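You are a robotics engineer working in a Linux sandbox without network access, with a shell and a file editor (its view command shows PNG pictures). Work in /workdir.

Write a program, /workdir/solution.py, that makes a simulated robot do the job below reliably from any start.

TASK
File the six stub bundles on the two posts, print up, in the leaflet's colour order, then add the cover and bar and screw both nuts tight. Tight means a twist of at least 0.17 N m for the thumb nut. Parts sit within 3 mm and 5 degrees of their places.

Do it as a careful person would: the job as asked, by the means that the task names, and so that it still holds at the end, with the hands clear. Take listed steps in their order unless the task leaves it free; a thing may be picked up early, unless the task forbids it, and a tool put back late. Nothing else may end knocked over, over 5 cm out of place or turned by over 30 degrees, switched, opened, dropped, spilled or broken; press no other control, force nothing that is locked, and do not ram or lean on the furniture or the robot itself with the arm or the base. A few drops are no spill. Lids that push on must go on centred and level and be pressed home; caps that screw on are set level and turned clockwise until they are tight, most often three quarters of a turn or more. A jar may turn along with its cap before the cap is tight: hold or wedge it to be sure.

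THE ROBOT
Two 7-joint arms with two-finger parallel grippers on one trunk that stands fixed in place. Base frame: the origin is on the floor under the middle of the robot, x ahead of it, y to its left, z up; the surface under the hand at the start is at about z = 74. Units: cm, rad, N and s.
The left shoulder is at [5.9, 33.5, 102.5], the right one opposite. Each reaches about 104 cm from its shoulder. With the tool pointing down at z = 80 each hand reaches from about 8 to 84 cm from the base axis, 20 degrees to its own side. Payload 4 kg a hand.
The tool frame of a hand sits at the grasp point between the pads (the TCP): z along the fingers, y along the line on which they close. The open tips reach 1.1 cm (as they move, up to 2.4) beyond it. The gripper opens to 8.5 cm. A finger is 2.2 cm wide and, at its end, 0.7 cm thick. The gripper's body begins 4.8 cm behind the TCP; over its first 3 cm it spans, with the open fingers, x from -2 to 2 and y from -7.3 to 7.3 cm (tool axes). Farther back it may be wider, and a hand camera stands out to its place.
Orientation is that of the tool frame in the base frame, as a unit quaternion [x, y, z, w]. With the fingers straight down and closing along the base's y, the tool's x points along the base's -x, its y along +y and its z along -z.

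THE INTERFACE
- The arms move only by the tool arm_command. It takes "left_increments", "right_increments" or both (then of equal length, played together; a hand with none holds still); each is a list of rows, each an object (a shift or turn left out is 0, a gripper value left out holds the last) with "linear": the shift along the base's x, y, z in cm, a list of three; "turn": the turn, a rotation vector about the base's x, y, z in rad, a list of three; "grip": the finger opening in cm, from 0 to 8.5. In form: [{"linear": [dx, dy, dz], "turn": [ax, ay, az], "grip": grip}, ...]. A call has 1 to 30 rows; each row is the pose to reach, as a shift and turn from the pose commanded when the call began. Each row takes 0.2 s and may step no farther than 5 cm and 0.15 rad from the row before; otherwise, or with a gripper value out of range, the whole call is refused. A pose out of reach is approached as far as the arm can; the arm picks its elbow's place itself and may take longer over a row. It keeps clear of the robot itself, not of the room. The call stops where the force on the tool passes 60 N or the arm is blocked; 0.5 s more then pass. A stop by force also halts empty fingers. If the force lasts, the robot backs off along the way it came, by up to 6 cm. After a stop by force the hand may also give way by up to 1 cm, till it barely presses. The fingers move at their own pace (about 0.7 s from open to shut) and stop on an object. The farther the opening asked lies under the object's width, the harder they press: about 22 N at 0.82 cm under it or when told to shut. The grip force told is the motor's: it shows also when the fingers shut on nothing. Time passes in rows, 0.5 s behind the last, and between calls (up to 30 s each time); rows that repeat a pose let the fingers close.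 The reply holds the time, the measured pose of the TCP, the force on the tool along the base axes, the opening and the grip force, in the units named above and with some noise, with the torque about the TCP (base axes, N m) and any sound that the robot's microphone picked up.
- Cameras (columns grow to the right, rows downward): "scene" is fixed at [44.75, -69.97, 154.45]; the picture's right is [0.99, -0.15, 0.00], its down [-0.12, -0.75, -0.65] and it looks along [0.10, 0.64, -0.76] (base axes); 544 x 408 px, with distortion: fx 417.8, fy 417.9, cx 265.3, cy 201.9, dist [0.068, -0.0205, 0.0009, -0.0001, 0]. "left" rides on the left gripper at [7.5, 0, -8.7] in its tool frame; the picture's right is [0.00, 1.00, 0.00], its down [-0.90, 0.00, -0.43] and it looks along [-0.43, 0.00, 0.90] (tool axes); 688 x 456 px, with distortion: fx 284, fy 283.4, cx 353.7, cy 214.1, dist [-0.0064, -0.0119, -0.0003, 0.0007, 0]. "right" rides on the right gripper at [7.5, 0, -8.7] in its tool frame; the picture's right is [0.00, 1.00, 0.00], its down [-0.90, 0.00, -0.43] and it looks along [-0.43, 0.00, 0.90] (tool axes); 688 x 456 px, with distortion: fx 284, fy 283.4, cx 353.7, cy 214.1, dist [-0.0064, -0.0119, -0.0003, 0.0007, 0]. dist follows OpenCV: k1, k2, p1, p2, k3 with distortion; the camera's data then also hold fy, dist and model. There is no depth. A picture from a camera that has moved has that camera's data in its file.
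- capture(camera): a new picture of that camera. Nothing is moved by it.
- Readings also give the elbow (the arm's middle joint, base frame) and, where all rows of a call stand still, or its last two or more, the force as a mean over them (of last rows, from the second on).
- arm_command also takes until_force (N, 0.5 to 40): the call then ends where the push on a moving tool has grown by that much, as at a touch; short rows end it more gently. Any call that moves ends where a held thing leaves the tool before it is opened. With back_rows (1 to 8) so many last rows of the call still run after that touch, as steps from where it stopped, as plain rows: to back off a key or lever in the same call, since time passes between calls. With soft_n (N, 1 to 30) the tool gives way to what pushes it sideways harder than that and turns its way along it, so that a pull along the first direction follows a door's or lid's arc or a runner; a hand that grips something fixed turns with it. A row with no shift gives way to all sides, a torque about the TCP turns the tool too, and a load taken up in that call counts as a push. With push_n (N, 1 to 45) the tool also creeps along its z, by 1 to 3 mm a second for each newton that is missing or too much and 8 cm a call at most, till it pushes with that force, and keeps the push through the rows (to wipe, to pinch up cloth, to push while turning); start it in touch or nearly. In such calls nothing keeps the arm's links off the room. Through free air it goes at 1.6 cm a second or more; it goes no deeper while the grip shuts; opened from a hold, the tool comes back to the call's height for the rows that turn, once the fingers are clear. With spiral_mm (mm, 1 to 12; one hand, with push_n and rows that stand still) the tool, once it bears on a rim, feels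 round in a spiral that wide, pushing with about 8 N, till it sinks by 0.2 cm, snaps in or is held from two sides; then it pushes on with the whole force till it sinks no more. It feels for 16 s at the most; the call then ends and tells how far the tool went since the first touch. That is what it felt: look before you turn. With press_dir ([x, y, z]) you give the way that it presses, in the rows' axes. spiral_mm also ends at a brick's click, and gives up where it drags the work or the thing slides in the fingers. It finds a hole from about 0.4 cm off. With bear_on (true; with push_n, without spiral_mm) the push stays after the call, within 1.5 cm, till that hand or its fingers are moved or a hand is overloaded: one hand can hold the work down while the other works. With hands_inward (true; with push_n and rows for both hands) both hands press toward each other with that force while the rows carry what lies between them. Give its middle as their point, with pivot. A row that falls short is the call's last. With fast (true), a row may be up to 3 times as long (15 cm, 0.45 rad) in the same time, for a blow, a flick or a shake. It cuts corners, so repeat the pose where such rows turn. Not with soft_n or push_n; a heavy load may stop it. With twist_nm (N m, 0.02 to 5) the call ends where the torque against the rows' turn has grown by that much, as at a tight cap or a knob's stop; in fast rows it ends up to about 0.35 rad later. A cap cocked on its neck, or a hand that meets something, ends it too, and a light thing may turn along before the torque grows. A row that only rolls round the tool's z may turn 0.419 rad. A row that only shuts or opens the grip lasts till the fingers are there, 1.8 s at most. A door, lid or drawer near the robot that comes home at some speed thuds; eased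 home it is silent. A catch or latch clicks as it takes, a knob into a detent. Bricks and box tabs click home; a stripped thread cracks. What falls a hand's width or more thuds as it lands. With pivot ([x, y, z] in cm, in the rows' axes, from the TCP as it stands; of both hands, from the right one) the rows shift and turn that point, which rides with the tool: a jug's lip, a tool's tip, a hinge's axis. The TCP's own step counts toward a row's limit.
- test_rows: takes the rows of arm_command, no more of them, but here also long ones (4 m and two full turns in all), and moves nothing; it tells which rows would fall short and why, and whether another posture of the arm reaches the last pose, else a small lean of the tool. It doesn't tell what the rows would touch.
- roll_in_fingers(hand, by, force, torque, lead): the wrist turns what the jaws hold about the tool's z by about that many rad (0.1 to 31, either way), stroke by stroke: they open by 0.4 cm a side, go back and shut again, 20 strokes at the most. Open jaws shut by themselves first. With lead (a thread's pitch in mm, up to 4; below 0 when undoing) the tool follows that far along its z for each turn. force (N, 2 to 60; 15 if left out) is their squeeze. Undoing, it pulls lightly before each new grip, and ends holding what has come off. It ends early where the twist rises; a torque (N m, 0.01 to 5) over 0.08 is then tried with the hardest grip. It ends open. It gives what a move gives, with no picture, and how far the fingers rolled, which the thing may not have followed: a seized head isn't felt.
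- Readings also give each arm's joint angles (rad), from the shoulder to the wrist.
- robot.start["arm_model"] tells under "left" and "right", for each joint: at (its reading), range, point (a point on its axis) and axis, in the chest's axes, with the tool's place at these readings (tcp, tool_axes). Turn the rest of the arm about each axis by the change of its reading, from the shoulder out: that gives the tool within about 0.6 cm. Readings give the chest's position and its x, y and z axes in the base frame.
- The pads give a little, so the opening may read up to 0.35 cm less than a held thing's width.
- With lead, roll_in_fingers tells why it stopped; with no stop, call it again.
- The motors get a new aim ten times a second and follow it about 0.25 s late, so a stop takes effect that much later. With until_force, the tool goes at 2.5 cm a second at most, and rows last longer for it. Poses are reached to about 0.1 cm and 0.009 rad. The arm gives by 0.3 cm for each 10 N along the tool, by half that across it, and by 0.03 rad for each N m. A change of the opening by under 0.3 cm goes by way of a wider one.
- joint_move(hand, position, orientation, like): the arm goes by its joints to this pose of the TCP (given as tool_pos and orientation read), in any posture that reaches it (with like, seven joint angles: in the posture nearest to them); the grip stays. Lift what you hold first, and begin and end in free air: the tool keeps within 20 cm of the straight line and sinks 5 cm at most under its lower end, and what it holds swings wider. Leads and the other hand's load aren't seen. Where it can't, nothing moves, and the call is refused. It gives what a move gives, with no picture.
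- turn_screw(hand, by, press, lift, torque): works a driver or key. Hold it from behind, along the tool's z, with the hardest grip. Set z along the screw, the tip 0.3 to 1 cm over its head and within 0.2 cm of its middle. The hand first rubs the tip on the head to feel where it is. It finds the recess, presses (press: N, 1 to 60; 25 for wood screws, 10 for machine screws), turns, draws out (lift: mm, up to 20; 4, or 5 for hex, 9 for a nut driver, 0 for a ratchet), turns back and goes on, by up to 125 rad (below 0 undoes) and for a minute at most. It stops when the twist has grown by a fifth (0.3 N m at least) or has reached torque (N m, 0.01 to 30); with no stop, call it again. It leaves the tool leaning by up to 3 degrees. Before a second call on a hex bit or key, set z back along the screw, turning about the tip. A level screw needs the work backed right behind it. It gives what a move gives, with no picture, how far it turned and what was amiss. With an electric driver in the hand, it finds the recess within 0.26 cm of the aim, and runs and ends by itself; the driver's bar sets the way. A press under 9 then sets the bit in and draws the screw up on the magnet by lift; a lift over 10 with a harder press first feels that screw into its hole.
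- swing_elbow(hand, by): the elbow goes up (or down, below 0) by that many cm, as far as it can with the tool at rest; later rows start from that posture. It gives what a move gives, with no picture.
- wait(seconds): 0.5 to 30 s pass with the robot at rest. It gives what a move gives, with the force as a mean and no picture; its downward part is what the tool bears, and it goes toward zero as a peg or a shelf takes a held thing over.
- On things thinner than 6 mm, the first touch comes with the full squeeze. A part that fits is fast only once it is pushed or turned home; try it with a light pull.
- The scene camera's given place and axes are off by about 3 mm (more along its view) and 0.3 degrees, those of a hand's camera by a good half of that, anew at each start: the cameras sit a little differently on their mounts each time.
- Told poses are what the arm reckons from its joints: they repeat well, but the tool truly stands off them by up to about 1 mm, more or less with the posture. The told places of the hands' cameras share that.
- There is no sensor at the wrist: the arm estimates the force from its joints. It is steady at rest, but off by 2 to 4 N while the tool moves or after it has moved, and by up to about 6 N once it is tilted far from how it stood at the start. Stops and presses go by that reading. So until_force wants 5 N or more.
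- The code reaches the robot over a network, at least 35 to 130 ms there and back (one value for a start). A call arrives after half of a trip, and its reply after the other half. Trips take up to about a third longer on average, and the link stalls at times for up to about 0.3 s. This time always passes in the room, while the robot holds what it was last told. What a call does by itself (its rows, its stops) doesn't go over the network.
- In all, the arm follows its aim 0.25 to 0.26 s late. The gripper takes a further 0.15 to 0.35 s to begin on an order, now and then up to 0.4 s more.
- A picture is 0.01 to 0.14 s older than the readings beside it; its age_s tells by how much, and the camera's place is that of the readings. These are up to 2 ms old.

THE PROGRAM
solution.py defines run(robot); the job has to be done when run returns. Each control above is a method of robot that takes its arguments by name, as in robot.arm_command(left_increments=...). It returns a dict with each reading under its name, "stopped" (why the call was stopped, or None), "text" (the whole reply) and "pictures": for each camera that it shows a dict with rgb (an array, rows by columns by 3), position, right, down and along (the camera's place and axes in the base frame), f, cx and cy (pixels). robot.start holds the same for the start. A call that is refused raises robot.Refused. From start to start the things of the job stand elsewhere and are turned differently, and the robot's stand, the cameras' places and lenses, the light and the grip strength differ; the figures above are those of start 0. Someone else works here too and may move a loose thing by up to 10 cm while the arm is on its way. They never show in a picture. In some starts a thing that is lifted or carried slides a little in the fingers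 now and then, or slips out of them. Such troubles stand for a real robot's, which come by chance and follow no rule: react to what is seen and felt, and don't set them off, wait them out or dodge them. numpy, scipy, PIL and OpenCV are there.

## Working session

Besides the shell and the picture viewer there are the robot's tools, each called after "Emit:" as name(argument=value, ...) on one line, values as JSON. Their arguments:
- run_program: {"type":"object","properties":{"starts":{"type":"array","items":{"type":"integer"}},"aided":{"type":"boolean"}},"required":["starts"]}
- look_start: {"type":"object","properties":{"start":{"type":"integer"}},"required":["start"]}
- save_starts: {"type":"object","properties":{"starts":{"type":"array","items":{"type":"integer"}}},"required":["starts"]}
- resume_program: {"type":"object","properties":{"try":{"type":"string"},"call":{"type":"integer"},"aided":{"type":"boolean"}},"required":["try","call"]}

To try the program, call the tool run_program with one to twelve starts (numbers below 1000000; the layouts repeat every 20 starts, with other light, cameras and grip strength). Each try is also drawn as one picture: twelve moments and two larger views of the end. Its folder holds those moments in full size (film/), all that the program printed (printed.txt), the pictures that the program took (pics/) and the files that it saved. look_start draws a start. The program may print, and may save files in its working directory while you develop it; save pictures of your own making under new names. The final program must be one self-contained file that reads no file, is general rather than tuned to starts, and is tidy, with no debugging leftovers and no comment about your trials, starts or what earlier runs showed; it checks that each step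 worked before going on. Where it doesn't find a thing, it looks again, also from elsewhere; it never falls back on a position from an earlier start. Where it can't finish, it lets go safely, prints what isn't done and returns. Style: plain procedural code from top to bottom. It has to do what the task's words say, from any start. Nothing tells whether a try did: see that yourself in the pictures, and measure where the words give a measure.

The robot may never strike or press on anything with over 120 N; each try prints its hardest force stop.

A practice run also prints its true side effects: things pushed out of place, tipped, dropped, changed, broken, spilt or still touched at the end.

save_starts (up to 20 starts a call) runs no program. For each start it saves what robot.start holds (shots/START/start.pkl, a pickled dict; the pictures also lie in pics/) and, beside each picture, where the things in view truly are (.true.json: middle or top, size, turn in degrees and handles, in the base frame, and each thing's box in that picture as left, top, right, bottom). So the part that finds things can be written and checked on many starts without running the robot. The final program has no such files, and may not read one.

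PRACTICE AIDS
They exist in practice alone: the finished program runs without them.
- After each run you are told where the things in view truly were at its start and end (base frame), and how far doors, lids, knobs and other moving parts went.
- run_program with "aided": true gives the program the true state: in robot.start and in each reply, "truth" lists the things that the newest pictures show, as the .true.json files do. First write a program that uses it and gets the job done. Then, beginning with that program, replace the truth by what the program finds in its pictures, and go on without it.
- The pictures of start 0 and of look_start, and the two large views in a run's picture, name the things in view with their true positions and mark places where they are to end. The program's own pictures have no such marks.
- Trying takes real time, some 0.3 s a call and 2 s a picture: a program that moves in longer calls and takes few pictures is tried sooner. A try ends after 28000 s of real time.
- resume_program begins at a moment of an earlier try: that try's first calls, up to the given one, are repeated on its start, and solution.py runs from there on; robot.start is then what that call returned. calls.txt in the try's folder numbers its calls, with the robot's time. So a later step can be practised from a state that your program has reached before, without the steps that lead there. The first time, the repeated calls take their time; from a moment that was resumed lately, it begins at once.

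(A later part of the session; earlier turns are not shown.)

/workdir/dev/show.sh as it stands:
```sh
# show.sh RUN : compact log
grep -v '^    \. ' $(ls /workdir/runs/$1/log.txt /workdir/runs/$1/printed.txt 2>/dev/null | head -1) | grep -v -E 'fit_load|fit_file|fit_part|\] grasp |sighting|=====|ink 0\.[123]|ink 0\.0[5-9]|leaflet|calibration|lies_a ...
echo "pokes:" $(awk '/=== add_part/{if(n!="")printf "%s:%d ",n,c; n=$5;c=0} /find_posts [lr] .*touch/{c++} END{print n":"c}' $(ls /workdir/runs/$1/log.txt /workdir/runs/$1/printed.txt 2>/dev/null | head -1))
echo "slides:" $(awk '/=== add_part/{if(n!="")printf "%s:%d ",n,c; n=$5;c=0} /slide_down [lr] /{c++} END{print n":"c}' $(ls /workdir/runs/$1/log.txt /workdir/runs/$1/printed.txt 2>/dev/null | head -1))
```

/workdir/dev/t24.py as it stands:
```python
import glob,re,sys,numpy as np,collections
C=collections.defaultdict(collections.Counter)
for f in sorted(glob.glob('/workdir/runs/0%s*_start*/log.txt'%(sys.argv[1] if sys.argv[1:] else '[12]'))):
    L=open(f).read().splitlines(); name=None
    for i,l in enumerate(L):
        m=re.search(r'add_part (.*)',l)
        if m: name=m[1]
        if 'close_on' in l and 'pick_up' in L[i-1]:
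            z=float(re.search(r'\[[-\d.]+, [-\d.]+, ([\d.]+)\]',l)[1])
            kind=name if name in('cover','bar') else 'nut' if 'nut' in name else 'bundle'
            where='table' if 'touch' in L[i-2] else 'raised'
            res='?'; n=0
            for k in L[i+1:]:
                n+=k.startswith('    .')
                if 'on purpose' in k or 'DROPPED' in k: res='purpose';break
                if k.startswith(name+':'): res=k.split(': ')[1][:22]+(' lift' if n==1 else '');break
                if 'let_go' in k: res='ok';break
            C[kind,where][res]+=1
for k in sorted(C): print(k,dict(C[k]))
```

Emit:
run_program(starts=[220,221,223,225,228,231,226,224], aided=true)

```text
start 220: the program ran to its end; ended at 529 s after 340 calls; force stops 0; side effects: none; picture: runs/029_start220/film.png
truly, at the start (base frame, cm): two-post bill file middle [45.7, 3.1, 78.4], turned -161.0 degrees; blue stub bundle middle [71.0, -33.0, 74.4], turned 55.0 degrees; yellow stub bundle middle [62.5, 14.0, 74.4], turned -92.0 degrees; orange stub bundle middle [67.6, -3.7, 74.4], turned -120.0 degrees; green stub bundle middle [49.3, 31.9, 74.4], turned -165.0 degrees; pink stub bundle middle [45.5, 17.7, 74.4], turned 13.0 degrees; purple stub bundle middle [46.7, -33.9, 74.4], turned 32.0 degrees; red file cover middle [77.8, 19.4, 75.3], turned -117.0 degrees; clamp bar middle [84.1, 16.1, 75.4], turned -117.0 degrees; thumb nut middle [76.9, 5.0, 74.7], turned -15.0 degrees; thumb nut middle [55.8, -9.2, 74.7], turned 117.0 degrees; cover rest middle [80.2, 18.1, 74.6], turned -117.0 degrees
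truly, at the end (base frame, cm): two-post bill file middle [45.6, 2.9, 78.4], turned -162.0 degrees; blue stub bundle middle [45.7, 3.0, 75.8], turned -162.0 degrees; yellow stub bundle middle [45.7, 2.9, 76.7], turned -162.0 degrees; orange stub bundle middle [45.6, 2.9, 77.6], turned -162.0 degrees; green stub bundle middle [45.6, 2.9, 78.5], turned -162.0 degrees; pink stub bundle middle [45.6, 2.9, 79.4], turned -162.0 degrees; purple stub bundle middle [45.6, 2.9, 80.3], turned -162.0 degrees; red file cover middle [45.6, 2.9, 80.9], turned -162.0 degrees; clamp bar middle [46.2, 1.3, 81.3], turned -161.0 degrees; thumb nut middle [42.8, 0.3, 82.7], turned -19.0 degrees; thumb nut middle [49.5, 2.5, 82.7], turned 117.0 degrees
Stopped: a nut did not come tight. Not on the file: nothing. Nuts not tight: 2.

start 221: the program ran to its end; ended at 486 s after 307 calls; force stops 0; side effects: none; picture: runs/029_start221/film.png
truly, at the start (base frame, cm): two-post bill file middle [72.0, -9.6, 78.4], turned 168.0 degrees; blue stub bundle middle [34.5, -34.0, 74.4], turned 37.0 degrees; yellow stub bundle middle [56.9, 11.9, 74.4], turned -86.0 degrees; orange stub bundle middle [68.5, -23.9, 74.4], turned -33.0 degrees; green stub bundle middle [59.9, 32.3, 74.4], turned -66.0 degrees; pink stub bundle middle [43.4, 12.4, 74.4], turned -75.0 degrees; purple stub bundle middle [46.0, -9.2, 74.4], turned -161.0 degrees; red file cover middle [71.6, 15.8, 75.3], turned -96.0 degrees; clamp bar middle [78.6, 15.0, 75.4], turned -96.0 degrees; thumb nut middle [57.8, -39.6, 74.7], turned 72.0 degrees; thumb nut middle [69.6, -37.8, 74.7], turned -121.0 degrees; cover rest middle [74.4, 15.5, 74.6], turned -96.0 degrees
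truly, at the end (base frame, cm): two-post bill file middle [72.0, -9.6, 78.4], turned 168.0 degrees; blue stub bundle middle [72.1, -9.6, 75.8], turned 168.0 degrees; yellow stub bundle middle [72.0, -9.6, 76.7], turned 168.0 degrees; orange stub bundle middle [72.0, -9.6, 77.6], turned 168.0 degrees; green stub bundle middle [71.9, -9.5, 78.5], turned 168.0 degrees; pink stub bundle middle [72.0, -9.6, 79.4], turned 168.0 degrees; purple stub bundle middle [72.0, -9.6, 80.3], turned 168.0 degrees; red file cover middle [72.0, -9.6, 80.9], turned 168.0 degrees; clamp bar middle [71.7, -11.2, 81.3], turned 168.0 degrees; thumb nut middle [68.2, -10.5, 82.7], turned 85.0 degrees; thumb nut middle [75.1, -11.9, 82.7], turned 24.0 degrees
Stopped: a nut did not come tight. Not on the file: nothing. Nuts not tight: 2.

start 223: the program ran to its end; ended at 401 s after 248 calls; force stops 0; side effects: none; picture: runs/029_start223/film.png
truly, at the start (base frame, cm): two-post bill file middle [41.0, 14.6, 78.4], turned -171.0 degrees; blue stub bundle middle [43.4, -36.0, 74.4], turned 14.0 degrees; yellow stub bundle middle [71.8, 33.7, 74.4], turned -170.0 degrees; orange stub bundle middle [66.8, -18.9, 74.4], turned -36.0 degrees; green stub bundle middle [54.5, 34.2, 74.4], turned -79.0 degrees; pink stub bundle middle [44.9, -4.2, 74.4], turned -11.0 degrees; purple stub bundle middle [45.8, -16.4, 74.4], turned -152.0 degrees; red file cover middle [66.2, 16.4, 75.3], turned -81.0 degrees; clamp bar middle [73.2, 17.5, 75.4], turned -81.0 degrees; thumb nut middle [58.2, 8.8, 74.7], turned -89.0 degrees; thumb nut middle [63.0, -40.7, 74.7], turned 135.0 degrees; cover rest middle [69.0, 16.9, 74.6], turned -81.0 degrees; filing leaflet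 middle [94.4, -8.1, 87.3], turned -94.0 degrees
truly, at the end (base frame, cm): two-post bill file middle [41.0, 14.6, 78.4], turned -171.0 degrees; blue stub bundle middle [40.9, 14.6, 75.8], turned -171.0 degrees; yellow stub bundle middle [41.0, 14.5, 76.7], turned -172.0 degrees; orange stub bundle middle [41.0, 14.5, 77.6], turned -171.0 degrees; green stub bundle middle [41.1, 14.5, 78.5], turned -171.0 degrees; pink stub bundle middle [41.1, 14.5, 79.4], turned -171.0 degrees; purple stub bundle middle [41.0, 14.5, 80.3], turned -171.0 degrees; red file cover middle [41.0, 14.5, 80.9], turned -170.0 degrees; clamp bar middle [41.3, 13.0, 81.3], turned 9.0 degrees; thumb nut middle [37.8, 12.4, 82.7], turned -109.0 degrees
Stopped: a nut did not come tight. Not on the file: nothing. Nuts not tight: 2.

start 225: the program ran to its end; ended at 611 s after 398 calls; force stops 0; side effects: none; picture: runs/029_start225/film.png
truly, at the start (base frame, cm): two-post bill file middle [70.2, -7.8, 78.4], turned -24.0 degrees; blue stub bundle middle [66.2, -57.9, 74.4], turned -99.0 degrees; yellow stub bundle middle [65.5, 13.2, 74.4], turned -77.0 degrees; orange stub bundle middle [66.7, -33.9, 74.4], turned -85.0 degrees; green stub bundle middle [53.3, 34.9, 74.4], turned -1.0 degrees; pink stub bundle middle [50.6, 4.6, 74.4], turned -177.0 degrees; purple stub bundle middle [46.9, -17.1, 74.4], turned -74.0 degrees; red file cover middle [75.7, 16.8, 75.3], turned -89.0 degrees; clamp bar middle [82.8, 17.0, 75.4], turned -89.0 degrees; thumb nut middle [75.6, -22.5, 74.7], turned 55.0 degrees; thumb nut middle [77.2, -33.0, 74.7], turned 49.0 degrees
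truly, at the end (base frame, cm): two-post bill file middle [70.3, -7.8, 78.4], turned -24.0 degrees; blue stub bundle middle [70.3, -7.8, 75.8], turned -23.0 degrees; yellow stub bundle middle [70.3, -7.8, 76.7], turned -24.0 degrees; orange stub bundle middle [70.3, -7.7, 77.6], turned -24.0 degrees; green stub bundle middle [70.3, -7.7, 78.5], turned -24.0 degrees; pink stub bundle middle [70.4, -7.8, 79.4], turned -24.0 degrees; purple stub bundle middle [70.3, -7.7, 80.3], turned -24.0 degrees; red file cover middle [70.3, -7.8, 80.9], turned -24.0 degrees; clamp bar middle [71.0, -6.4, 81.3], turned 156.0 degrees; thumb nut middle [67.7, -4.9, 82.7], turned 63.0 degrees; thumb nut middle [74.1, -7.7, 82.7], turned 84.0 degrees
Stopped: a nut did not come tight. Not on the file: nothing. Nuts not tight: 2.

start 228: the program ran to its end; ended at 483 s after 299 calls; force stops 0; side effects: none; picture: runs/029_start228/film.png
truly, at the start (base frame, cm): two-post bill file middle [62.1, -12.8, 78.4], turned -105.0 degrees; blue stub bundle middle [70.4, -42.6, 74.4], turned 80.0 degrees; yellow stub bundle middle [60.8, 6.8, 74.4], turned -77.0 degrees; orange stub bundle middle [37.7, -31.8, 74.4], turned -127.0 degrees; green stub bundle middle [39.8, 15.6, 74.4], turned -84.0 degrees; pink stub bundle middle [43.6, -6.4, 74.4], turned -149.0 degrees; purple stub bundle middle [58.1, -32.2, 74.4], turned 100.0 degrees; red file cover middle [74.8, 14.7, 75.3], turned -115.0 degrees; clamp bar middle [81.2, 11.6, 75.4], turned -115.0 degrees; thumb nut middle [77.3, -9.1, 74.7], turned -84.0 degrees; thumb nut middle [78.2, -33.5, 74.7], turned -180.0 degrees
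truly, at the end (base frame, cm): two-post bill file middle [62.1, -12.8, 78.4], turned -105.0 degrees; blue stub bundle middle [62.2, -12.7, 75.8], turned -105.0 degrees; yellow stub bundle middle [62.0, -12.9, 76.7], turned -105.0 degrees; orange stub bundle middle [62.1, -12.9, 77.6], turned -104.0 degrees; green stub bundle middle [62.1, -12.9, 78.5], turned -104.0 degrees; pink stub bundle middle [62.1, -12.8, 79.4], turned -105.0 degrees; purple stub bundle middle [62.1, -12.8, 80.3], turned -104.0 degrees; red file cover middle [62.0, -12.8, 80.9], turned -105.0 degrees; clamp bar middle [63.5, -13.2, 81.3], turned -105.0 degrees; thumb nut middle [62.7, -16.6, 82.7], turned -98.0 degrees; thumb nut middle [64.5, -9.8, 82.7], turned -172.0 degrees
Stopped: a nut did not come tight. Not on the file: nothing. Nuts not tight: 2.

start 231: the program ran to its end; ended at 2480 s after 1396 calls; force stops 0; side effects: none; picture: runs/029_start231/film.png
truly, at the start (base frame, cm): two-post bill file middle [67.6, -13.9, 78.4], turned -32.0 degrees; blue stub bundle middle [49.5, -44.6, 74.4], turned 1.0 degrees; yellow stub bundle middle [57.9, 5.5, 74.4], turned -102.0 degrees; orange stub bundle middle [46.8, -12.7, 74.4], turned 178.0 degrees; green stub bundle middle [78.2, 24.7, 74.4], turned 9.0 degrees; pink stub bundle middle [56.4, 24.2, 74.4], turned 115.0 degrees; purple stub bundle middle [42.2, -30.3, 74.4], turned -100.0 degrees; red file cover middle [73.9, 8.5, 75.3], turned -74.0 degrees; clamp bar middle [80.7, 10.5, 75.4], turned -74.0 degrees; thumb nut middle [54.3, -31.0, 74.7], turned -97.0 degrees; thumb nut middle [69.2, -31.2, 74.7], turned 143.0 degrees; cover rest middle [76.6, 9.3, 74.6], turned -74.0 degrees
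truly, at the end (base frame, cm): two-post bill file middle [67.6, -13.9, 78.4], turned -32.0 degrees; blue stub bundle middle [67.6, -13.8, 75.8], turned -33.0 degrees; yellow stub bundle middle [67.7, -13.9, 76.7], turned -32.0 degrees; orange stub bundle middle [67.6, -13.8, 77.6], turned -32.0 degrees; green stub bundle middle [67.7, -13.8, 78.5], turned -32.0 degrees; pink stub bundle middle [67.7, -13.8, 79.4], turned -32.0 degrees; purple stub bundle middle [67.7, -13.9, 80.3], turned -32.0 degrees; red file cover middle [67.6, -13.8, 80.9], turned -32.0 degrees; clamp bar middle [68.4, -12.6, 81.3], turned -32.0 degrees; thumb nut middle [65.5, -10.6, 82.7], turned -71.0 degrees
Stopped: a nut did not come tight. Not on the file: nothing. Nuts not tight: 2.

start 226: the program ran to its end; ended at 533 s after 345 calls; force stops 0; side effects: none; picture: runs/029_start226/film.png
truly, at the start (base frame, cm): two-post bill file middle [42.0, 16.5, 78.4], turned -158.0 degrees; blue stub bundle middle [61.3, -34.0, 74.4], turned 21.0 degrees; yellow stub bundle middle [58.1, 12.2, 74.4], turned -79.0 degrees; orange stub bundle middle [67.3, -13.4, 74.4], turned -128.0 degrees; green stub bundle middle [61.3, 33.5, 74.4], turned -106.0 degrees; pink stub bundle middle [39.2, 39.5, 74.4], turned -114.0 degrees; purple stub bundle middle [44.7, -31.3, 74.4], turned -100.0 degrees; red file cover middle [75.4, 19.1, 75.3], turned -66.0 degrees; clamp bar middle [81.8, 22.0, 75.4], turned -66.0 degrees; thumb nut middle [50.1, -9.1, 74.7], turned 74.0 degrees; thumb nut middle [44.3, -3.2, 74.7], turned 151.0 degrees
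truly, at the end (base frame, cm): two-post bill file middle [42.0, 16.4, 78.4], turned -158.0 degrees; blue stub bundle middle [42.0, 16.5, 75.8], turned -158.0 degrees; yellow stub bundle middle [42.0, 16.4, 76.7], turned -158.0 degrees; orange stub bundle middle [42.0, 16.3, 77.6], turned -158.0 degrees; green stub bundle middle [42.0, 16.3, 78.5], turned -158.0 degrees; pink stub bundle middle [42.0, 16.4, 79.4], turned -158.0 degrees; purple stub bundle middle [41.9, 16.5, 80.3], turned -158.0 degrees; red file cover middle [42.0, 16.4, 80.9], turned -158.0 degrees; clamp bar middle [42.6, 15.1, 81.6], turned 22.0 degrees; thumb nut middle [39.3, 13.6, 82.7], turned 105.0 degrees; thumb nut middle [45.8, 16.3, 82.7], turned 173.0 degrees
Stopped: a nut did not come tight. Not on the file: nothing. Nuts not tight: 2.

start 224: the program ran to its end; ended at 488 s after 322 calls; force stops 0; side effects: none; picture: runs/029_start224/film.png
truly, at the start (base frame, cm): two-post bill file middle [65.6, -13.8, 78.4], turned -11.0 degrees; blue stub bundle middle [77.5, -43.3, 74.4], turned -163.0 degrees; yellow stub bundle middle [58.4, 15.7, 74.4], turned 177.0 degrees; orange stub bundle middle [58.9, -31.5, 74.4], turned 77.0 degrees; green stub bundle middle [40.9, 22.2, 74.4], turned 60.0 degrees; pink stub bundle middle [40.1, -12.2, 74.4], turned -17.0 degrees; purple stub bundle middle [39.3, -26.4, 74.4], turned -84.0 degrees; red file cover middle [71.7, 7.0, 75.3], turned -90.0 degrees; clamp bar middle [78.8, 7.0, 75.4], turned -90.0 degrees; thumb nut middle [64.1, 0.1, 74.7], turned 118.0 degrees; thumb nut middle [78.3, -27.1, 74.7], turned 53.0 degrees; cover rest middle [74.5, 7.0, 74.6], turned -90.0 degrees
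truly, at the end (base frame, cm): two-post bill file middle [65.6, -13.7, 78.4], turned -11.0 degrees; blue stub bundle middle [65.7, -13.7, 75.8], turned -11.0 degrees; yellow stub bundle middle [65.7, -13.7, 76.7], turned -11.0 degrees; orange stub bundle middle [65.6, -13.6, 77.6], turned -11.0 degrees; green stub bundle middle [65.7, -13.7, 78.5], turned -11.0 degrees; pink stub bundle middle [65.6, -13.6, 79.4], turned -11.0 degrees; purple stub bundle middle [65.6, -13.6, 80.3], turned -11.0 degrees; red file cover middle [65.7, -13.7, 80.9], turned -11.0 degrees; clamp bar middle [66.0, -12.1, 81.3], turned 168.0 degrees; thumb nut middle [69.4, -12.8, 82.7], turned 87.0 degrees; thumb nut middle [62.5, -11.5, 82.7], turned 72.0 degrees
Stopped: a nut did not come tight. Not on the file: nothing. Nuts not tight: 2.
```

```bash
cd /workdir/dev; python t24.py 29; python t23.py 29 | tail -6; for s in 220 221 223 225 228 226 224; do echo == $s; bash show.sh 029_start$s | grep -v -E "pokes|END|Stopped|AROUND|felt"; done; echo == 231; bash show.sh 029_start231 | grep -v -E "pokes|END|Stopped|felt|no grasp" | sed 's/array//g; s/  */ /g' | cut -c1-125 | head -90
```

```text
('bar', 'raised') {'ok': 8}
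('bar', 'table') {'ok': 8}
('bundle', 'raised') {'ok': 2}
('bundle', 'table') {'ok': 55, 'it jammed on the posts': 1, 'it slid in the fingers': 1, 'it does not sit in the': 1, 'it left the fingers': 4, 'it left the fingers lift': 2}
('cover', 'raised') {'ok': 9}
('cover', 'table') {'ok': 3}
('nut', 'table') {'ok': 18}
0.02 029_start220 311 [0.02 0.   0.  ] 1 1 
0.02 029_start220 329 [0.02 0.   0.01] 1 1 
0.02 029_start228 295 [-0.02  0.01  0.  ] -1 0 ON POST
0.02 029_start223 219 [ 0.02 -0.01  0.01] 1 1 
[-0.07 -0.05 -0.04 -0.04 -0.04 -0.02 -0.01  0.    0.    0.01  0.01  0.02
  0.03  0.03  0.06  0.09]
== 220
green: it jammed on the posts
purple: it slid in the fingers
slides: blue:1 yellow:1 orange:1 green:13 pink:1 purple:1 cover:1 bar:4 first:1 second:1
== 221
slides: blue:1 yellow:1 orange:1 green:1 pink:1 purple:2 cover:2 bar:8 first:1 second:1
== 223
slides: blue:1 yellow:1 orange:1 green:1 pink:1 purple:1 cover:1 bar:1 first:1 second:1
== 225
yellow: it left the fingers
orange: it left the fingers
slides: blue:1 yellow:1 orange:1 green:1 pink:2 purple:1 cover:1 bar:1 first:1 second:1
== 228
{'stopped': None, 'time_s': 85.8} [-0.05, 0.01, -0.06]
slides: blue:1 yellow:1 orange:1 green:2 pink:1 purple:1 cover:1 bar:1 first:1 second:1
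== 226
{'stopped': None, 'time_s': 8.7} [-0.36, -0.1, 0.18]
[30 54s] ADJUST FAILED
[55 93s] ADJUST FAILED
blue: a finger came down on something
purple: it left the fingers
slides: blue:1 yellow:1 orange:1 green:1 pink:2 purple:1 cover:1 bar:12 first:1 second:1
== 224
purple: it does not sit in the fingers as it should
purple: it left the fingers
slides: blue:1 yellow:1 orange:1 green:1 pink:1 purple:1 cover:1 bar:8 first:1 second:1
== 231
yellow: it left the fingers
[98 174s] AROUND yellow ('(67.99 -13.40 79.14 y155.7 t89.8)', 'TRUE yellow [67.8, -13.8] top81.9 y-24.0 t90')
[98 174s] DRAG yellow ('right', ([ 67.81, -13.82, 84.32]), ([71.81, -6.9 , 84.32])) 0.4s
[109 197s] AROUND yellow ('(67.59 -14.27 78.96 y-25.7 t87.5)', 'TRUE blue s [67.7, -13.9] top76.3 y-33.0 t0')
[115 204s] AROUND yellow ('(67.55 -14.26 79.14 y-25.8 t87.9)', 'TRUE blue s [67.7, -13.9] top76.3 y-33.0 t0')
[115 204s] DRAG yellow ('right', ([ 67.78, -13.76, 84.31]), ([71.78, -6.83, 84.31])) 0.4s
[126 228s] AROUND yellow ('(67.58 -14.30 78.94 y-25.8 t87.3)', 'TRUE blue s [67.7, -13.9] top76.3 y-33.0 t0')
[132 235s] AROUND yellow ('(67.90 -13.27 79.24 y153.9 t89.9)', 'TRUE yellow [67.8, -13.8] top81.9 y-26.0 t90')
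[132 235s] DRAG yellow ('right', ([ 67.7 , -13.68, 84.43]), ([71.2 , -7.62, 84.43])) 0.4s
[143 259s] AROUND yellow ('(67.61 -14.61 79.15 y-25.8 t81.3)', 'TRUE blue s [67.7, -13.9] top76.3 y-34.0 t0')
[149 266s] AROUND yellow ('(67.88 -13.24 79.15 y153.8 t89.2)', 'TRUE yellow [67.8, -13.8] top81.9 y-26.0 t90')
[149 266s] DRAG yellow ('right', ([ 67.62, -13.65, 84.34]), ([71.12, -7.59, 84.34])) 0.4s
[160 289s] AROUND yellow ('(67.66 -14.25 78.96 y-26.1 t89.6)', 'TRUE blue s [67.6, -13.9] top76.3 y-34.0 t0')
[166 296s] AROUND yellow ('(67.84 -13.20 79.10 y153.5 t89.1)', 'TRUE yellow [67.8, -13.8] top81.9 y-26.0 t90')
[166 296s] DRAG yellow ('right', ([ 67.61, -13.63, 84.28]), ([72.56, -8.68, 84.28])) 0.4s
[177 319s] AROUND yellow ('(67.74 -14.27 78.87 y-26.5 t88.3)', 'TRUE blue s [67.6, -13.9] top76.3 y-34.0 t0')
[183 325s] AROUND yellow ('(68.10 -13.35 79.23 y153.3 t89.9)', 'TRUE yellow [68.0, -13.8] top81.9 y-27.0 t90')
[183 325s] DRAG yellow ('right', ([ 67.87, -13.74, 84.42]), ([72.82, -8.79, 84.42])) 0.3s
[194 348s] AROUND yellow ('(67.83 -14.22 78.92 y-26.4 t88.6)', 'TRUE blue s [67.6, -13.9] top76.3 y-34.0 t0')
[200 356s] AROUND yellow ('(68.11 -13.30 79.17 y153.3 t90.0)', 'TRUE yellow [68.0, -13.8] top81.9 y-27.0 t90')
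[200 356s] DRAG yellow ('right', ([ 67.88, -13.69, 84.36]), ([72.83, -8.74, 84.36])) 0.2s
[211 378s] AROUND yellow ('(67.94 -14.20 79.00 y-26.3 t89.8)', 'TRUE blue s [67.6, -13.9] top76.3 y-34.0 t0')
[217 386s] AROUND yellow ('(68.30 -13.37 79.16 y153.4 t90.2)', 'TRUE yellow [68.2, -13.8] top81.9 y-27.0 t90')
[217 386s] DRAG yellow ('right', ([ 68.08, -13.75, 84.35]), ([73.03, -8.8 , 84.35])) 0.2s
[228 408s] AROUND yellow ('(68.02 -14.24 78.98 y-26.3 t88.5)', 'TRUE blue s [67.6, -13.9] top76.3 y-34.0 t0')
[234 414s] AROUND yellow ('(68.32 -13.30 79.17 y153.2 t90.0)', 'TRUE yellow [68.2, -13.8] top81.9 y-27.0 t90')
yellow: it could not be made out from near by
[242 423s] AROUND yellow ('(68.44 -13.40 79.11 y153.3 t90.6)', 'TRUE yellow [68.2, -13.8] top81.9 y-27.0 t90')
[242 423s] DRAG yellow ('right', ([ 68.24, -13.77, 84.31]), ([73.19, -8.82, 84.31])) 0.4s
[253 448s] AROUND yellow ('(68.12 -14.23 78.97 y-26.3 t88.3)', 'TRUE blue s [67.6, -13.9] top76.3 y-34.0 t0')
[259 454s] AROUND yellow ('(68.49 -13.34 79.12 y153.2 t90.0)', 'TRUE yellow [68.3, -13.8] top81.9 y-27.0 t90')
[259 454s] DRAG yellow ('right', ([ 68.27, -13.74, 84.31]), ([73.22, -8.79, 84.31])) 0.4s
[270 480s] AROUND yellow ('(68.17 -14.27 78.92 y-26.4 t88.8)', 'TRUE blue s [67.6, -13.9] top76.3 y-34.0 t0')
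[276 487s] AROUND yellow ('(68.53 -13.32 79.13 y153.2 t89.9)', 'TRUE yellow [68.4, -13.8] top81.9 y-27.0 t90')
[276 487s] DRAG yellow ('right', ([ 68.31, -13.72, 84.32]), ([73.26, -8.77, 84.32])) 0.2s
[287 508s] AROUND yellow ('(68.19 -14.21 79.00 y-26.2 t88.5)', 'TRUE yellow [68.4, -13.8] top81.9 y-27.0 t90')
[293 515s] AROUND yellow ('(68.53 -13.31 79.08 y153.2 t89.7)', 'TRUE yellow [68.4, -13.8] top81.9 y-27.0 t90')
[293 515s] DRAG yellow ('right', ([ 68.3 , -13.71, 84.27]), ([73.25, -8.76, 84.27])) 0.3s
[304 537s] AROUND yellow ('(68.22 -14.21 78.99 y-26.3 t88.5)', 'TRUE yellow [68.4, -13.8] top81.9 y-27.0 t90')
[310 544s] AROUND yellow ('(68.58 -13.33 79.10 y153.3 t90.0)', 'TRUE yellow [68.4, -13.8] top81.9 y-27.0 t90')
[310 544s] DRAG yellow ('right', ([ 68.36, -13.72, 84.29]), ([73.31, -8.77, 84.29])) 0.4s
[321 568s] AROUND yellow ('(68.28 -14.15 78.95 y-26.9 t88.8)', 'TRUE blue s [67.6, -13.9] top76.3 y-34.0 t0')
[327 574s] AROUND yellow ('(68.69 -13.28 79.09 y152.7 t90.1)', 'TRUE yellow [68.5, -13.7] top81.9 y-27.0 t90')
[327 574s] DRAG yellow ('right', ([ 68.46, -13.67, 84.28]), ([73.41, -8.72, 84.28])) 0.3s
[338 597s] AROUND yellow ('(68.29 -14.13 78.99 y-26.8 t88.6)', 'TRUE yellow [68.5, -13.7] top81.9 y-27.0 t90')
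[344 604s] AROUND yellow ('(68.25 -14.29 79.27 y-27.4 t87.1)', 'TRUE yellow [68.5, -13.7] top81.9 y-27.0 t90')
[344 604s] DRAG yellow ('right', ([ 65.83, -12.38, 84.4 ]), ([71.49, -6.72, 84.4 ])) 0.3s
[355 630s] AROUND yellow ('(68.39 -14.10 79.30 y-28.5 t89.5)', 'TRUE yellow [68.6, -13.7] top81.9 y-29.0 t90')
[361 637s] AROUND yellow ('(68.34 -14.10 78.96 y-28.7 t89.7)', 'TRUE yellow [68.6, -13.7] top81.9 y-29.0 t90')
[361 637s] DRAG yellow ('right', ([ 68.56, -13.69, 84.15]), ([72.06, -7.63, 84.15])) 0.3s
[372 663s] AROUND yellow ('(68.33 -14.15 78.95 y-28.3 t89.0)', 'TRUE blue s [67.6, -13.9] top76.3 y-34.0 t0')
[378 670s] AROUND yellow ('(68.67 -13.24 79.18 y151.1 t90.0)', 'TRUE yellow [68.6, -13.7] top81.9 y-29.0 t90')
yellow: it could not be made out from near by
[401 723s] AROUND yellow ('(68.94 -13.35 79.21 y151.3 t89.5)', 'TRUE yellow [68.6, -13.7] top81.9 y-29.0 t90')
[401 723s] DRAG yellow ('right', ([ 68.71, -13.77, 84.4 ]), ([71.71, -8.57, 84.4 ])) 0.2s
[412 747s] AROUND yellow ('(68.32 -14.16 78.98 y-28.3 t88.9)', 'TRUE blue s [67.6, -13.9] top76.3 y-34.0 t0')
[418 754s] AROUND yellow ('(68.82 -13.28 79.05 y151.1 t89.8)', 'TRUE yellow [68.6, -13.7] top81.9 y-29.0 t90')
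[418 754s] DRAG yellow ('right', ([ 68.59, -13.68, 84.24]), ([71.59, -8.49, 84.24])) 0.2s
[429 776s] AROUND yellow ('(68.34 -14.14 78.98 y-28.2 t88.8)', 'TRUE yellow [68.6, -13.7] top81.9 y-29.0 t90')
[429 776s] DRAG yellow ('right', ([ 68.58, -13.69, 84.16]), ([72.58, -6.76, 84.16])) 0.5s
[440 802s] AROUND yellow ('(68.45 -14.10 79.12 y-28.8 t90.8)', 'TRUE yellow [68.6, -13.7] top81.9 y-29.0 t90')
[446 808s] AROUND yellow ('(68.73 -13.25 79.23 y151.1 t90.1)', 'TRUE yellow [68.6, -13.7] top81.9 y-29.0 t90')
[446 808s] DRAG yellow ('right', ([ 68.52, -13.63, 84.43]), ([71.52, -8.44, 84.43])) 0.4s
[457 831s] AROUND yellow ('(68.34 -14.13 79.00 y-28.3 t88.9)', 'TRUE yellow [68.6, -13.7] top81.9 y-29.0 t90')
[457 831s] DRAG yellow ('right', ([ 68.56, -13.68, 84.18]), ([72.56, -6.76, 84.18])) 0.4s
[468 854s] AROUND yellow ('(68.37 -14.20 78.95 y-28.5 t89.0)', 'TRUE blue s [67.6, -13.9] top76.3 y-34.0 t0')
[474 862s] AROUND yellow ('(68.65 -13.17 79.24 y151.0 t90.1)', 'TRUE yellow [68.6, -13.7] top81.9 y-29.0 t90')
[474 862s] DRAG yellow ('right', ([ 68.42, -13.55, 84.44]), ([71.42, -8.35, 84.44])) 0.2s
[485 884s] AROUND yellow ('(68.35 -14.12 78.98 y-28.3 t89.1)', 'TRUE yellow [68.6, -13.7] top81.9 y-29.0 t90')
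[485 884s] DRAG yellow ('right', ([ 68.58, -13.68, 84.16]), ([72.08, -7.62, 84.16])) 0.2s
[496 908s] AROUND yellow ('(68.37 -14.15 78.97 y-28.5 t89.1)', 'TRUE blue s [67.6, -13.9] top76.3 y-34.0 t0')
[502 914s] AROUND yellow ('(68.79 -13.24 79.15 y150.9 t89.8)', 'TRUE yellow [68.7, -13.7] top81.9 y-29.0 t90')
[502 914s] DRAG yellow ('right', ([ 68.55, -13.63, 84.34]), ([71.55, -8.43, 84.34])) 0.2s
[513 935s] AROUND yellow ('(68.42 -14.13 79.00 y-28.5 t88.8)', 'TRUE yellow [68.7, -13.7] top81.9 y-29.0 t90')
yellow: it could not be made out from near by
[521 944s] AROUND yellow ('(68.89 -13.32 79.12 y150.9 t90.1)', 'TRUE yellow [68.7, -13.7] top81.9 y-29.0 t90')
[521 944s] DRAG yellow ('right', ([ 68.68, -13.71, 84.31]), ([71.68, -8.51, 84.31])) 0.4s
[532 963s] AROUND yellow ('(68.39 -14.13 79.02 y-28.3 t88.8)', 'TRUE yellow [68.7, -13.7] top81.9 y-29.0 t90')
[532 963s] DRAG yellow ('right', ([ 68.62, -13.67, 84.2 ]), ([72.62, -6.74, 84.2 ])) 0.4s
[543 987s] AROUND yellow ('(68.46 -14.06 79.11 y-29.1 t90.8)', 'TRUE yellow [68.7, -13.7] top81.9 y-29.0 t90')
[549 993s] AROUND yellow ('(68.83 -13.30 79.17 y151.0 t90.3)', 'TRUE yellow [68.7, -13.7] top81.9 y-29.0 t90')
[549 993s] DRAG yellow ('right', ([ 68.61, -13.67, 84.36]), ([71.61, -8.47, 84.36])) 0.2s
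[560 1016s] AROUND yellow ('(68.44 -14.15 78.92 y-28.7 t89.2)', 'TRUE yellow [68.7, -13.7] top81.9 y-29.0 t90')
[560 1016s] DRAG yellow ('right', ([ 68.69, -13.73, 84.11]), ([72.19, -7.67, 84.11])) 0.2s
[571 1038s] AROUND yellow ('(68.41 -14.11 78.99 y-28.5 t89.6)', 'TRUE yellow [68.7, -13.7] top81.9 y-29.0 t90')
[571 1038s] DRAG yellow ('right', ([ 68.63, -13.69, 84.18]), ([72.13, -7.63, 84.18])) 0.2s
[582 1060s] AROUND yellow ('(68.45 -14.13 78.95 y-28.6 t89.3)', 'TRUE yellow [68.7, -13.7] top81.9 y-29.0 t90')
[588 1066s] AROUND yellow ('(68.88 -13.26 79.09 y150.9 t89.9)', 'TRUE yellow [68.7, -13.7] top81.9 y-29.0 t90')
[588 1066s] DRAG yellow ('right', ([ 68.65, -13.66, 84.28]), ([71.65, -8.46, 84.28])) 0.3s
[599 1088s] AROUND yellow ('(68.44 -14.16 78.94 y-28.6 t89.2)', 'TRUE yellow [68.7, -13.7] top81.9 y-29.0 t90')
```

```bash
cd /workdir/dev; ls; wc -l s*.py; grep -n "^def " s*.py
```

```text
ba0.py
base.py
build.py
dbg.py
e1.py
e10.py
e11.py
e12.py
e13.py
e14.py
e2.py
e20.py
e21.py
e22.py
e3.py
e4.py
e5.py
e6.py
e7.py
e8.py
e9.py
ed.py
final_016.py
final_024.py
final_v5.py
geo.py
lint.py
mont.py
off.py
old_base.py
part.sh
r18.sh
s0_head.py
s1_vision.py
s2_motion.py
s3_plan.py
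s4_look.py
s5_job.py
show.sh
t1.py
t10.py
t11.py
t12.py
t13.py
t14.py
t15.py
t16.py
t17.py
t18.py
t19.py
t2.py
t20.py
t21.py
t22.py
t23.py
t24.py
t25.py
t26.py
t27.py
t3.py
t4.py
t4.sh
t5.py
t6.py
t7.py
t8.py
t9.py
v1
v2
v3
v4
v5
v6
v7
v8
x1.py
x2.py
x3.py
x4.py
x5.py
x6.py
x7.py
x8.py
x9.py
z_dbg.py
  174 s0_head.py
  501 s1_vision.py
  250 s2_motion.py
  246 s3_plan.py
  255 s4_look.py
  435 s5_job.py
 1861 total
s0_head.py:55:def turn(vector):
s0_head.py:59:def turn_of(matrix):
s0_head.py:63:def frame(position=(0, 0, 0), rotation=None):
s0_head.py:71:def flat(x=0.0, y=0.0, z=0.0, yaw=0.0):
s0_head.py:75:def raised(pose, height):
s0_head.py:79:def inverse(pose):
s0_head.py:83:def apply(pose, points):
s0_head.py:89:def nudged(pose, changes):
s0_head.py:97:def length(vectors):
s0_head.py:101:def unit(vectors):
s0_head.py:105:def wrap(angle):
s0_head.py:109:def yaw_of(pose):
s0_head.py:113:def tilt_of(pose):
s0_head.py:117:def apart(first, second):
s0_head.py:122:def halfway(first, second):
s0_head.py:127:def span(half, step):
s0_head.py:133:def lattice(*axes):
s0_head.py:137:def box(pose, size):
s0_head.py:142:def box_distance(solid, points):
s0_head.py:147:def box_hides(solid, eye, points):
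s0_head.py:156:def kind_of(name):
s0_head.py:160:def face_of(kind, step):
s0_head.py:165:def tool(job, hand):
s0_head.py:170:def tip_reach(opening):
s1_vision.py:3:def camera_pose(view):
s1_vision.py:7:def project(view, points):
s1_vision.py:20:def sample(image, pixels):
s1_vision.py:26:def gripper_mask(view, opening):
s1_vision.py:42:def edge_directions(image):
s1_vision.py:49:def make_view(job, hand, picture):
s1_vision.py:69:def told_camera_pose(picture):
s1_vision.py:74:def look(job, hand):
s1_vision.py:78:def behind_things(view, points):
s1_vision.py:85:def visible(view, points):
s1_vision.py:89:def likeness(view, name):
s1_vision.py:103:def circle(middle, radius, count):
s1_vision.py:110:def rim(kind, grown=0.0):
s1_vision.py:121:def outline(kind):
s1_vision.py:126:def in_picture(view, model, pose):
s1_vision.py:132:def edge_match(view, model, poses):
s1_vision.py:140:def best_match(view, model, poses):
s1_vision.py:144:def find_edges(view, model, pose, reach):
s1_vision.py:162:def edge_errors(view, model, pose, edges):
s1_vision.py:166:def trust(view, model, pose):
s1_vision.py:172:def refine(views, model, start, doubt, expected=None):
s1_vision.py:196:def mean_over(view, image, pose, points):
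s1_vision.py:203:def marks(view, kind, pose):
s1_vision.py:215:def ink_share(view, pose):
s1_vision.py:222:def colour_match(view, name, pose, beyond=0.0):
s1_vision.py:228:def fit_part(view, name, guess, heights=(0.0,), room=1.0):
s1_vision.py:247:def level_below(view, height, cell):
s1_vision.py:254:def likely_places(view, name, height, count):
s1_vision.py:286:def corners_of(kind):
s1_vision.py:294:def other_face(kind, pose):
s1_vision.py:298:def height_over(supports, points):
s1_vision.py:307:def search(kind, misfit, eye, ground, yaws, supports):
s1_vision.py:331:def patches(view, name):
s1_vision.py:340:def overhang(view, corners, border):
s1_vision.py:347:def coloured_fits(views, name, table, supports):
s1_vision.py:377:def hole_pairs(view, height):
s1_vision.py:392:def bar_fits(views, name, table, supports):
s1_vision.py:426:def stack_height(stack):
s1_vision.py:430:def plates_of(stack):
s1_vision.py:434:def file_outline(job, view, pose):
s1_vision.py:447:def fit_file(job, view, guess, room):
s1_vision.py:464:def post_support(job, view, pose):
s1_vision.py:472:def read_leaflet(view, table):
s2_motion.py:3:def tool_pose(position, yaw, lean=(0, 0, 0)):
s2_motion.py:7:def lean_and_yaw(pose):
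s2_motion.py:13:def wrist_way(job, hand, pose):
s2_motion.py:18:def bearing(job, hand, point):
s2_motion.py:23:def stretch(job, hand, point):
s2_motion.py:27:def wrist_posture(job, hand, pose):
s2_motion.py:36:def roll_of(job, hand):
s2_motion.py:40:def reachable(job, hand, pose):
s2_motion.py:48:def within_reach(job, hand, pose, pivot=(0, 0, 2.0)):
s2_motion.py:59:def solids_of(job, name):
s2_motion.py:74:def obstacles(job, *left_out):
s2_motion.py:78:def hand_balls(opening, load=None):
s2_motion.py:94:def finger_tips(opening):
s2_motion.py:99:def lowest_of(balls, pose):
s2_motion.py:103:def clearance(solids, balls, poses):
s2_motion.py:110:def send(job, hand, rows, **options):
s2_motion.py:115:def load_of(job, hand):
s2_motion.py:119:def holding(job):
s2_motion.py:124:def path(job, hand, corners, step=4.5):
s2_motion.py:142:def follow(job, hand, poses, grip=None, touch=None):
s2_motion.py:165:def move(job, hand, goal, step=4.5, grip=None, touch=None):
s2_motion.py:169:def above_everything(job, hand, pose):
s2_motion.py:175:def travel(job, hand, goal, grip=None):
s2_motion.py:195:def centre_on(job, hand, goal):
s2_motion.py:204:def set_grip(job, hand, opening):
s2_motion.py:208:def rise(job, hand):
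s2_motion.py:215:def wound_up(job, hand):
s2_motion.py:221:def park(job, hand):
s2_motion.py:237:def take_over(job, hand):
s2_motion.py:245:def feel_down(job, hand, depth):
s3_plan.py:3:def opening_for(kind):
s3_plan.py:7:def on_table(job, name, pose):
s3_plan.py:11:def on_edge(name, pose):
s3_plan.py:15:def grasp_of(kind, yaw=0.0, pitch=0.0, roll=0.0, shift=0.0, bite=0.0):
s3_plan.py:31:def held_squarely(kind, held):
s3_plan.py:39:def grasp_yaws(kind):
s3_plan.py:43:def grasp_room(job, name, pose):
s3_plan.py:52:def closing_room(job, name, pose):
s3_plan.py:58:def seats(job, name):
s3_plan.py:70:def over_posts(job, hand, name, held, seat, gap):
s3_plan.py:77:def choose_seat(job, hand, name, held, start):
s3_plan.py:92:def grasp_slants(kind, lying):
s3_plan.py:106:def choose_grasp(job, name, part):
s3_plan.py:133:def free_places(job, name):
s3_plan.py:147:def as_set_down(held):
s3_plan.py:154:def choose_place(job, load, shunned):
s3_plan.py:176:def drag_shifts(job, name):
s3_plan.py:192:def tips_on(job, hand, point, yaw):
s3_plan.py:202:def choose_drag(job, name):
s3_plan.py:225:def choose_shove(job, name):
s4_look.py:3:def look_past(job, hand, *names):
s4_look.py:10:def find_leaflet(job):
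s4_look.py:23:def levels(job, name):
s4_look.py:29:def lies_level(job, name, pose):
s4_look.py:35:def ruled_out(job, name, pose):
s4_look.py:44:def file_sightings(job, view):
s4_look.py:57:def part_sightings(job, view, name):
s4_look.py:65:def best_sighting(job, views, name):
s4_look.py:79:def askew_sighting(job, views, name):
s4_look.py:95:def survey(job, names):
s4_look.py:116:def note(job, name, pose):
s4_look.py:125:def feel_table(job, hand):
s4_look.py:142:def calibrate(job, hand):
s4_look.py:163:def adjust_camera(job, correction, views):
s4_look.py:192:def look_at(job, name, spot):
s4_look.py:206:def sighting_from_around(job, views, name):
s4_look.py:218:def find_again(job, name):
s4_look.py:237:def sight_file(job, view):
s4_look.py:245:def examine_file(job):
s5_job.py:3:def fit_load(view, load):
s5_job.py:22:def check_hold(view, load):
s5_job.py:30:def work_free(job, name):
s5_job.py:52:def approach(job, name):
s5_job.py:80:def lies_overturned(job, hand, name, grasp, view):
s5_job.py:95:def close_on(job, hand, name, part):
s5_job.py:105:def pick_up(job, name):
s5_job.py:135:def turn_over(job, load):
s5_job.py:156:def let_go(job):
s5_job.py:164:def put_down(job, load):
s5_job.py:182:def look_beside_load(job, load, seat, number):
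s5_job.py:200:def height_on_file(job, load):
s5_job.py:206:def find_posts(job, load, seat):
s5_job.py:228:def slide_down(job, load, aim):
s5_job.py:245:def lies_at(job, view, name, seat):
s5_job.py:254:def count_if_filed(job, view, name):
s5_job.py:265:def screw_down(job, post):
s5_job.py:298:def recover(job):
s5_job.py:311:def prepare(job):
s5_job.py:334:def carry(job, name):
s5_job.py:353:def add_part(job, name):
s5_job.py:380:def screw_tight(job, post):
s5_job.py:395:def stand_back(job):
s5_job.py:408:def new_job(robot):
s5_job.py:420:def run(robot):
```

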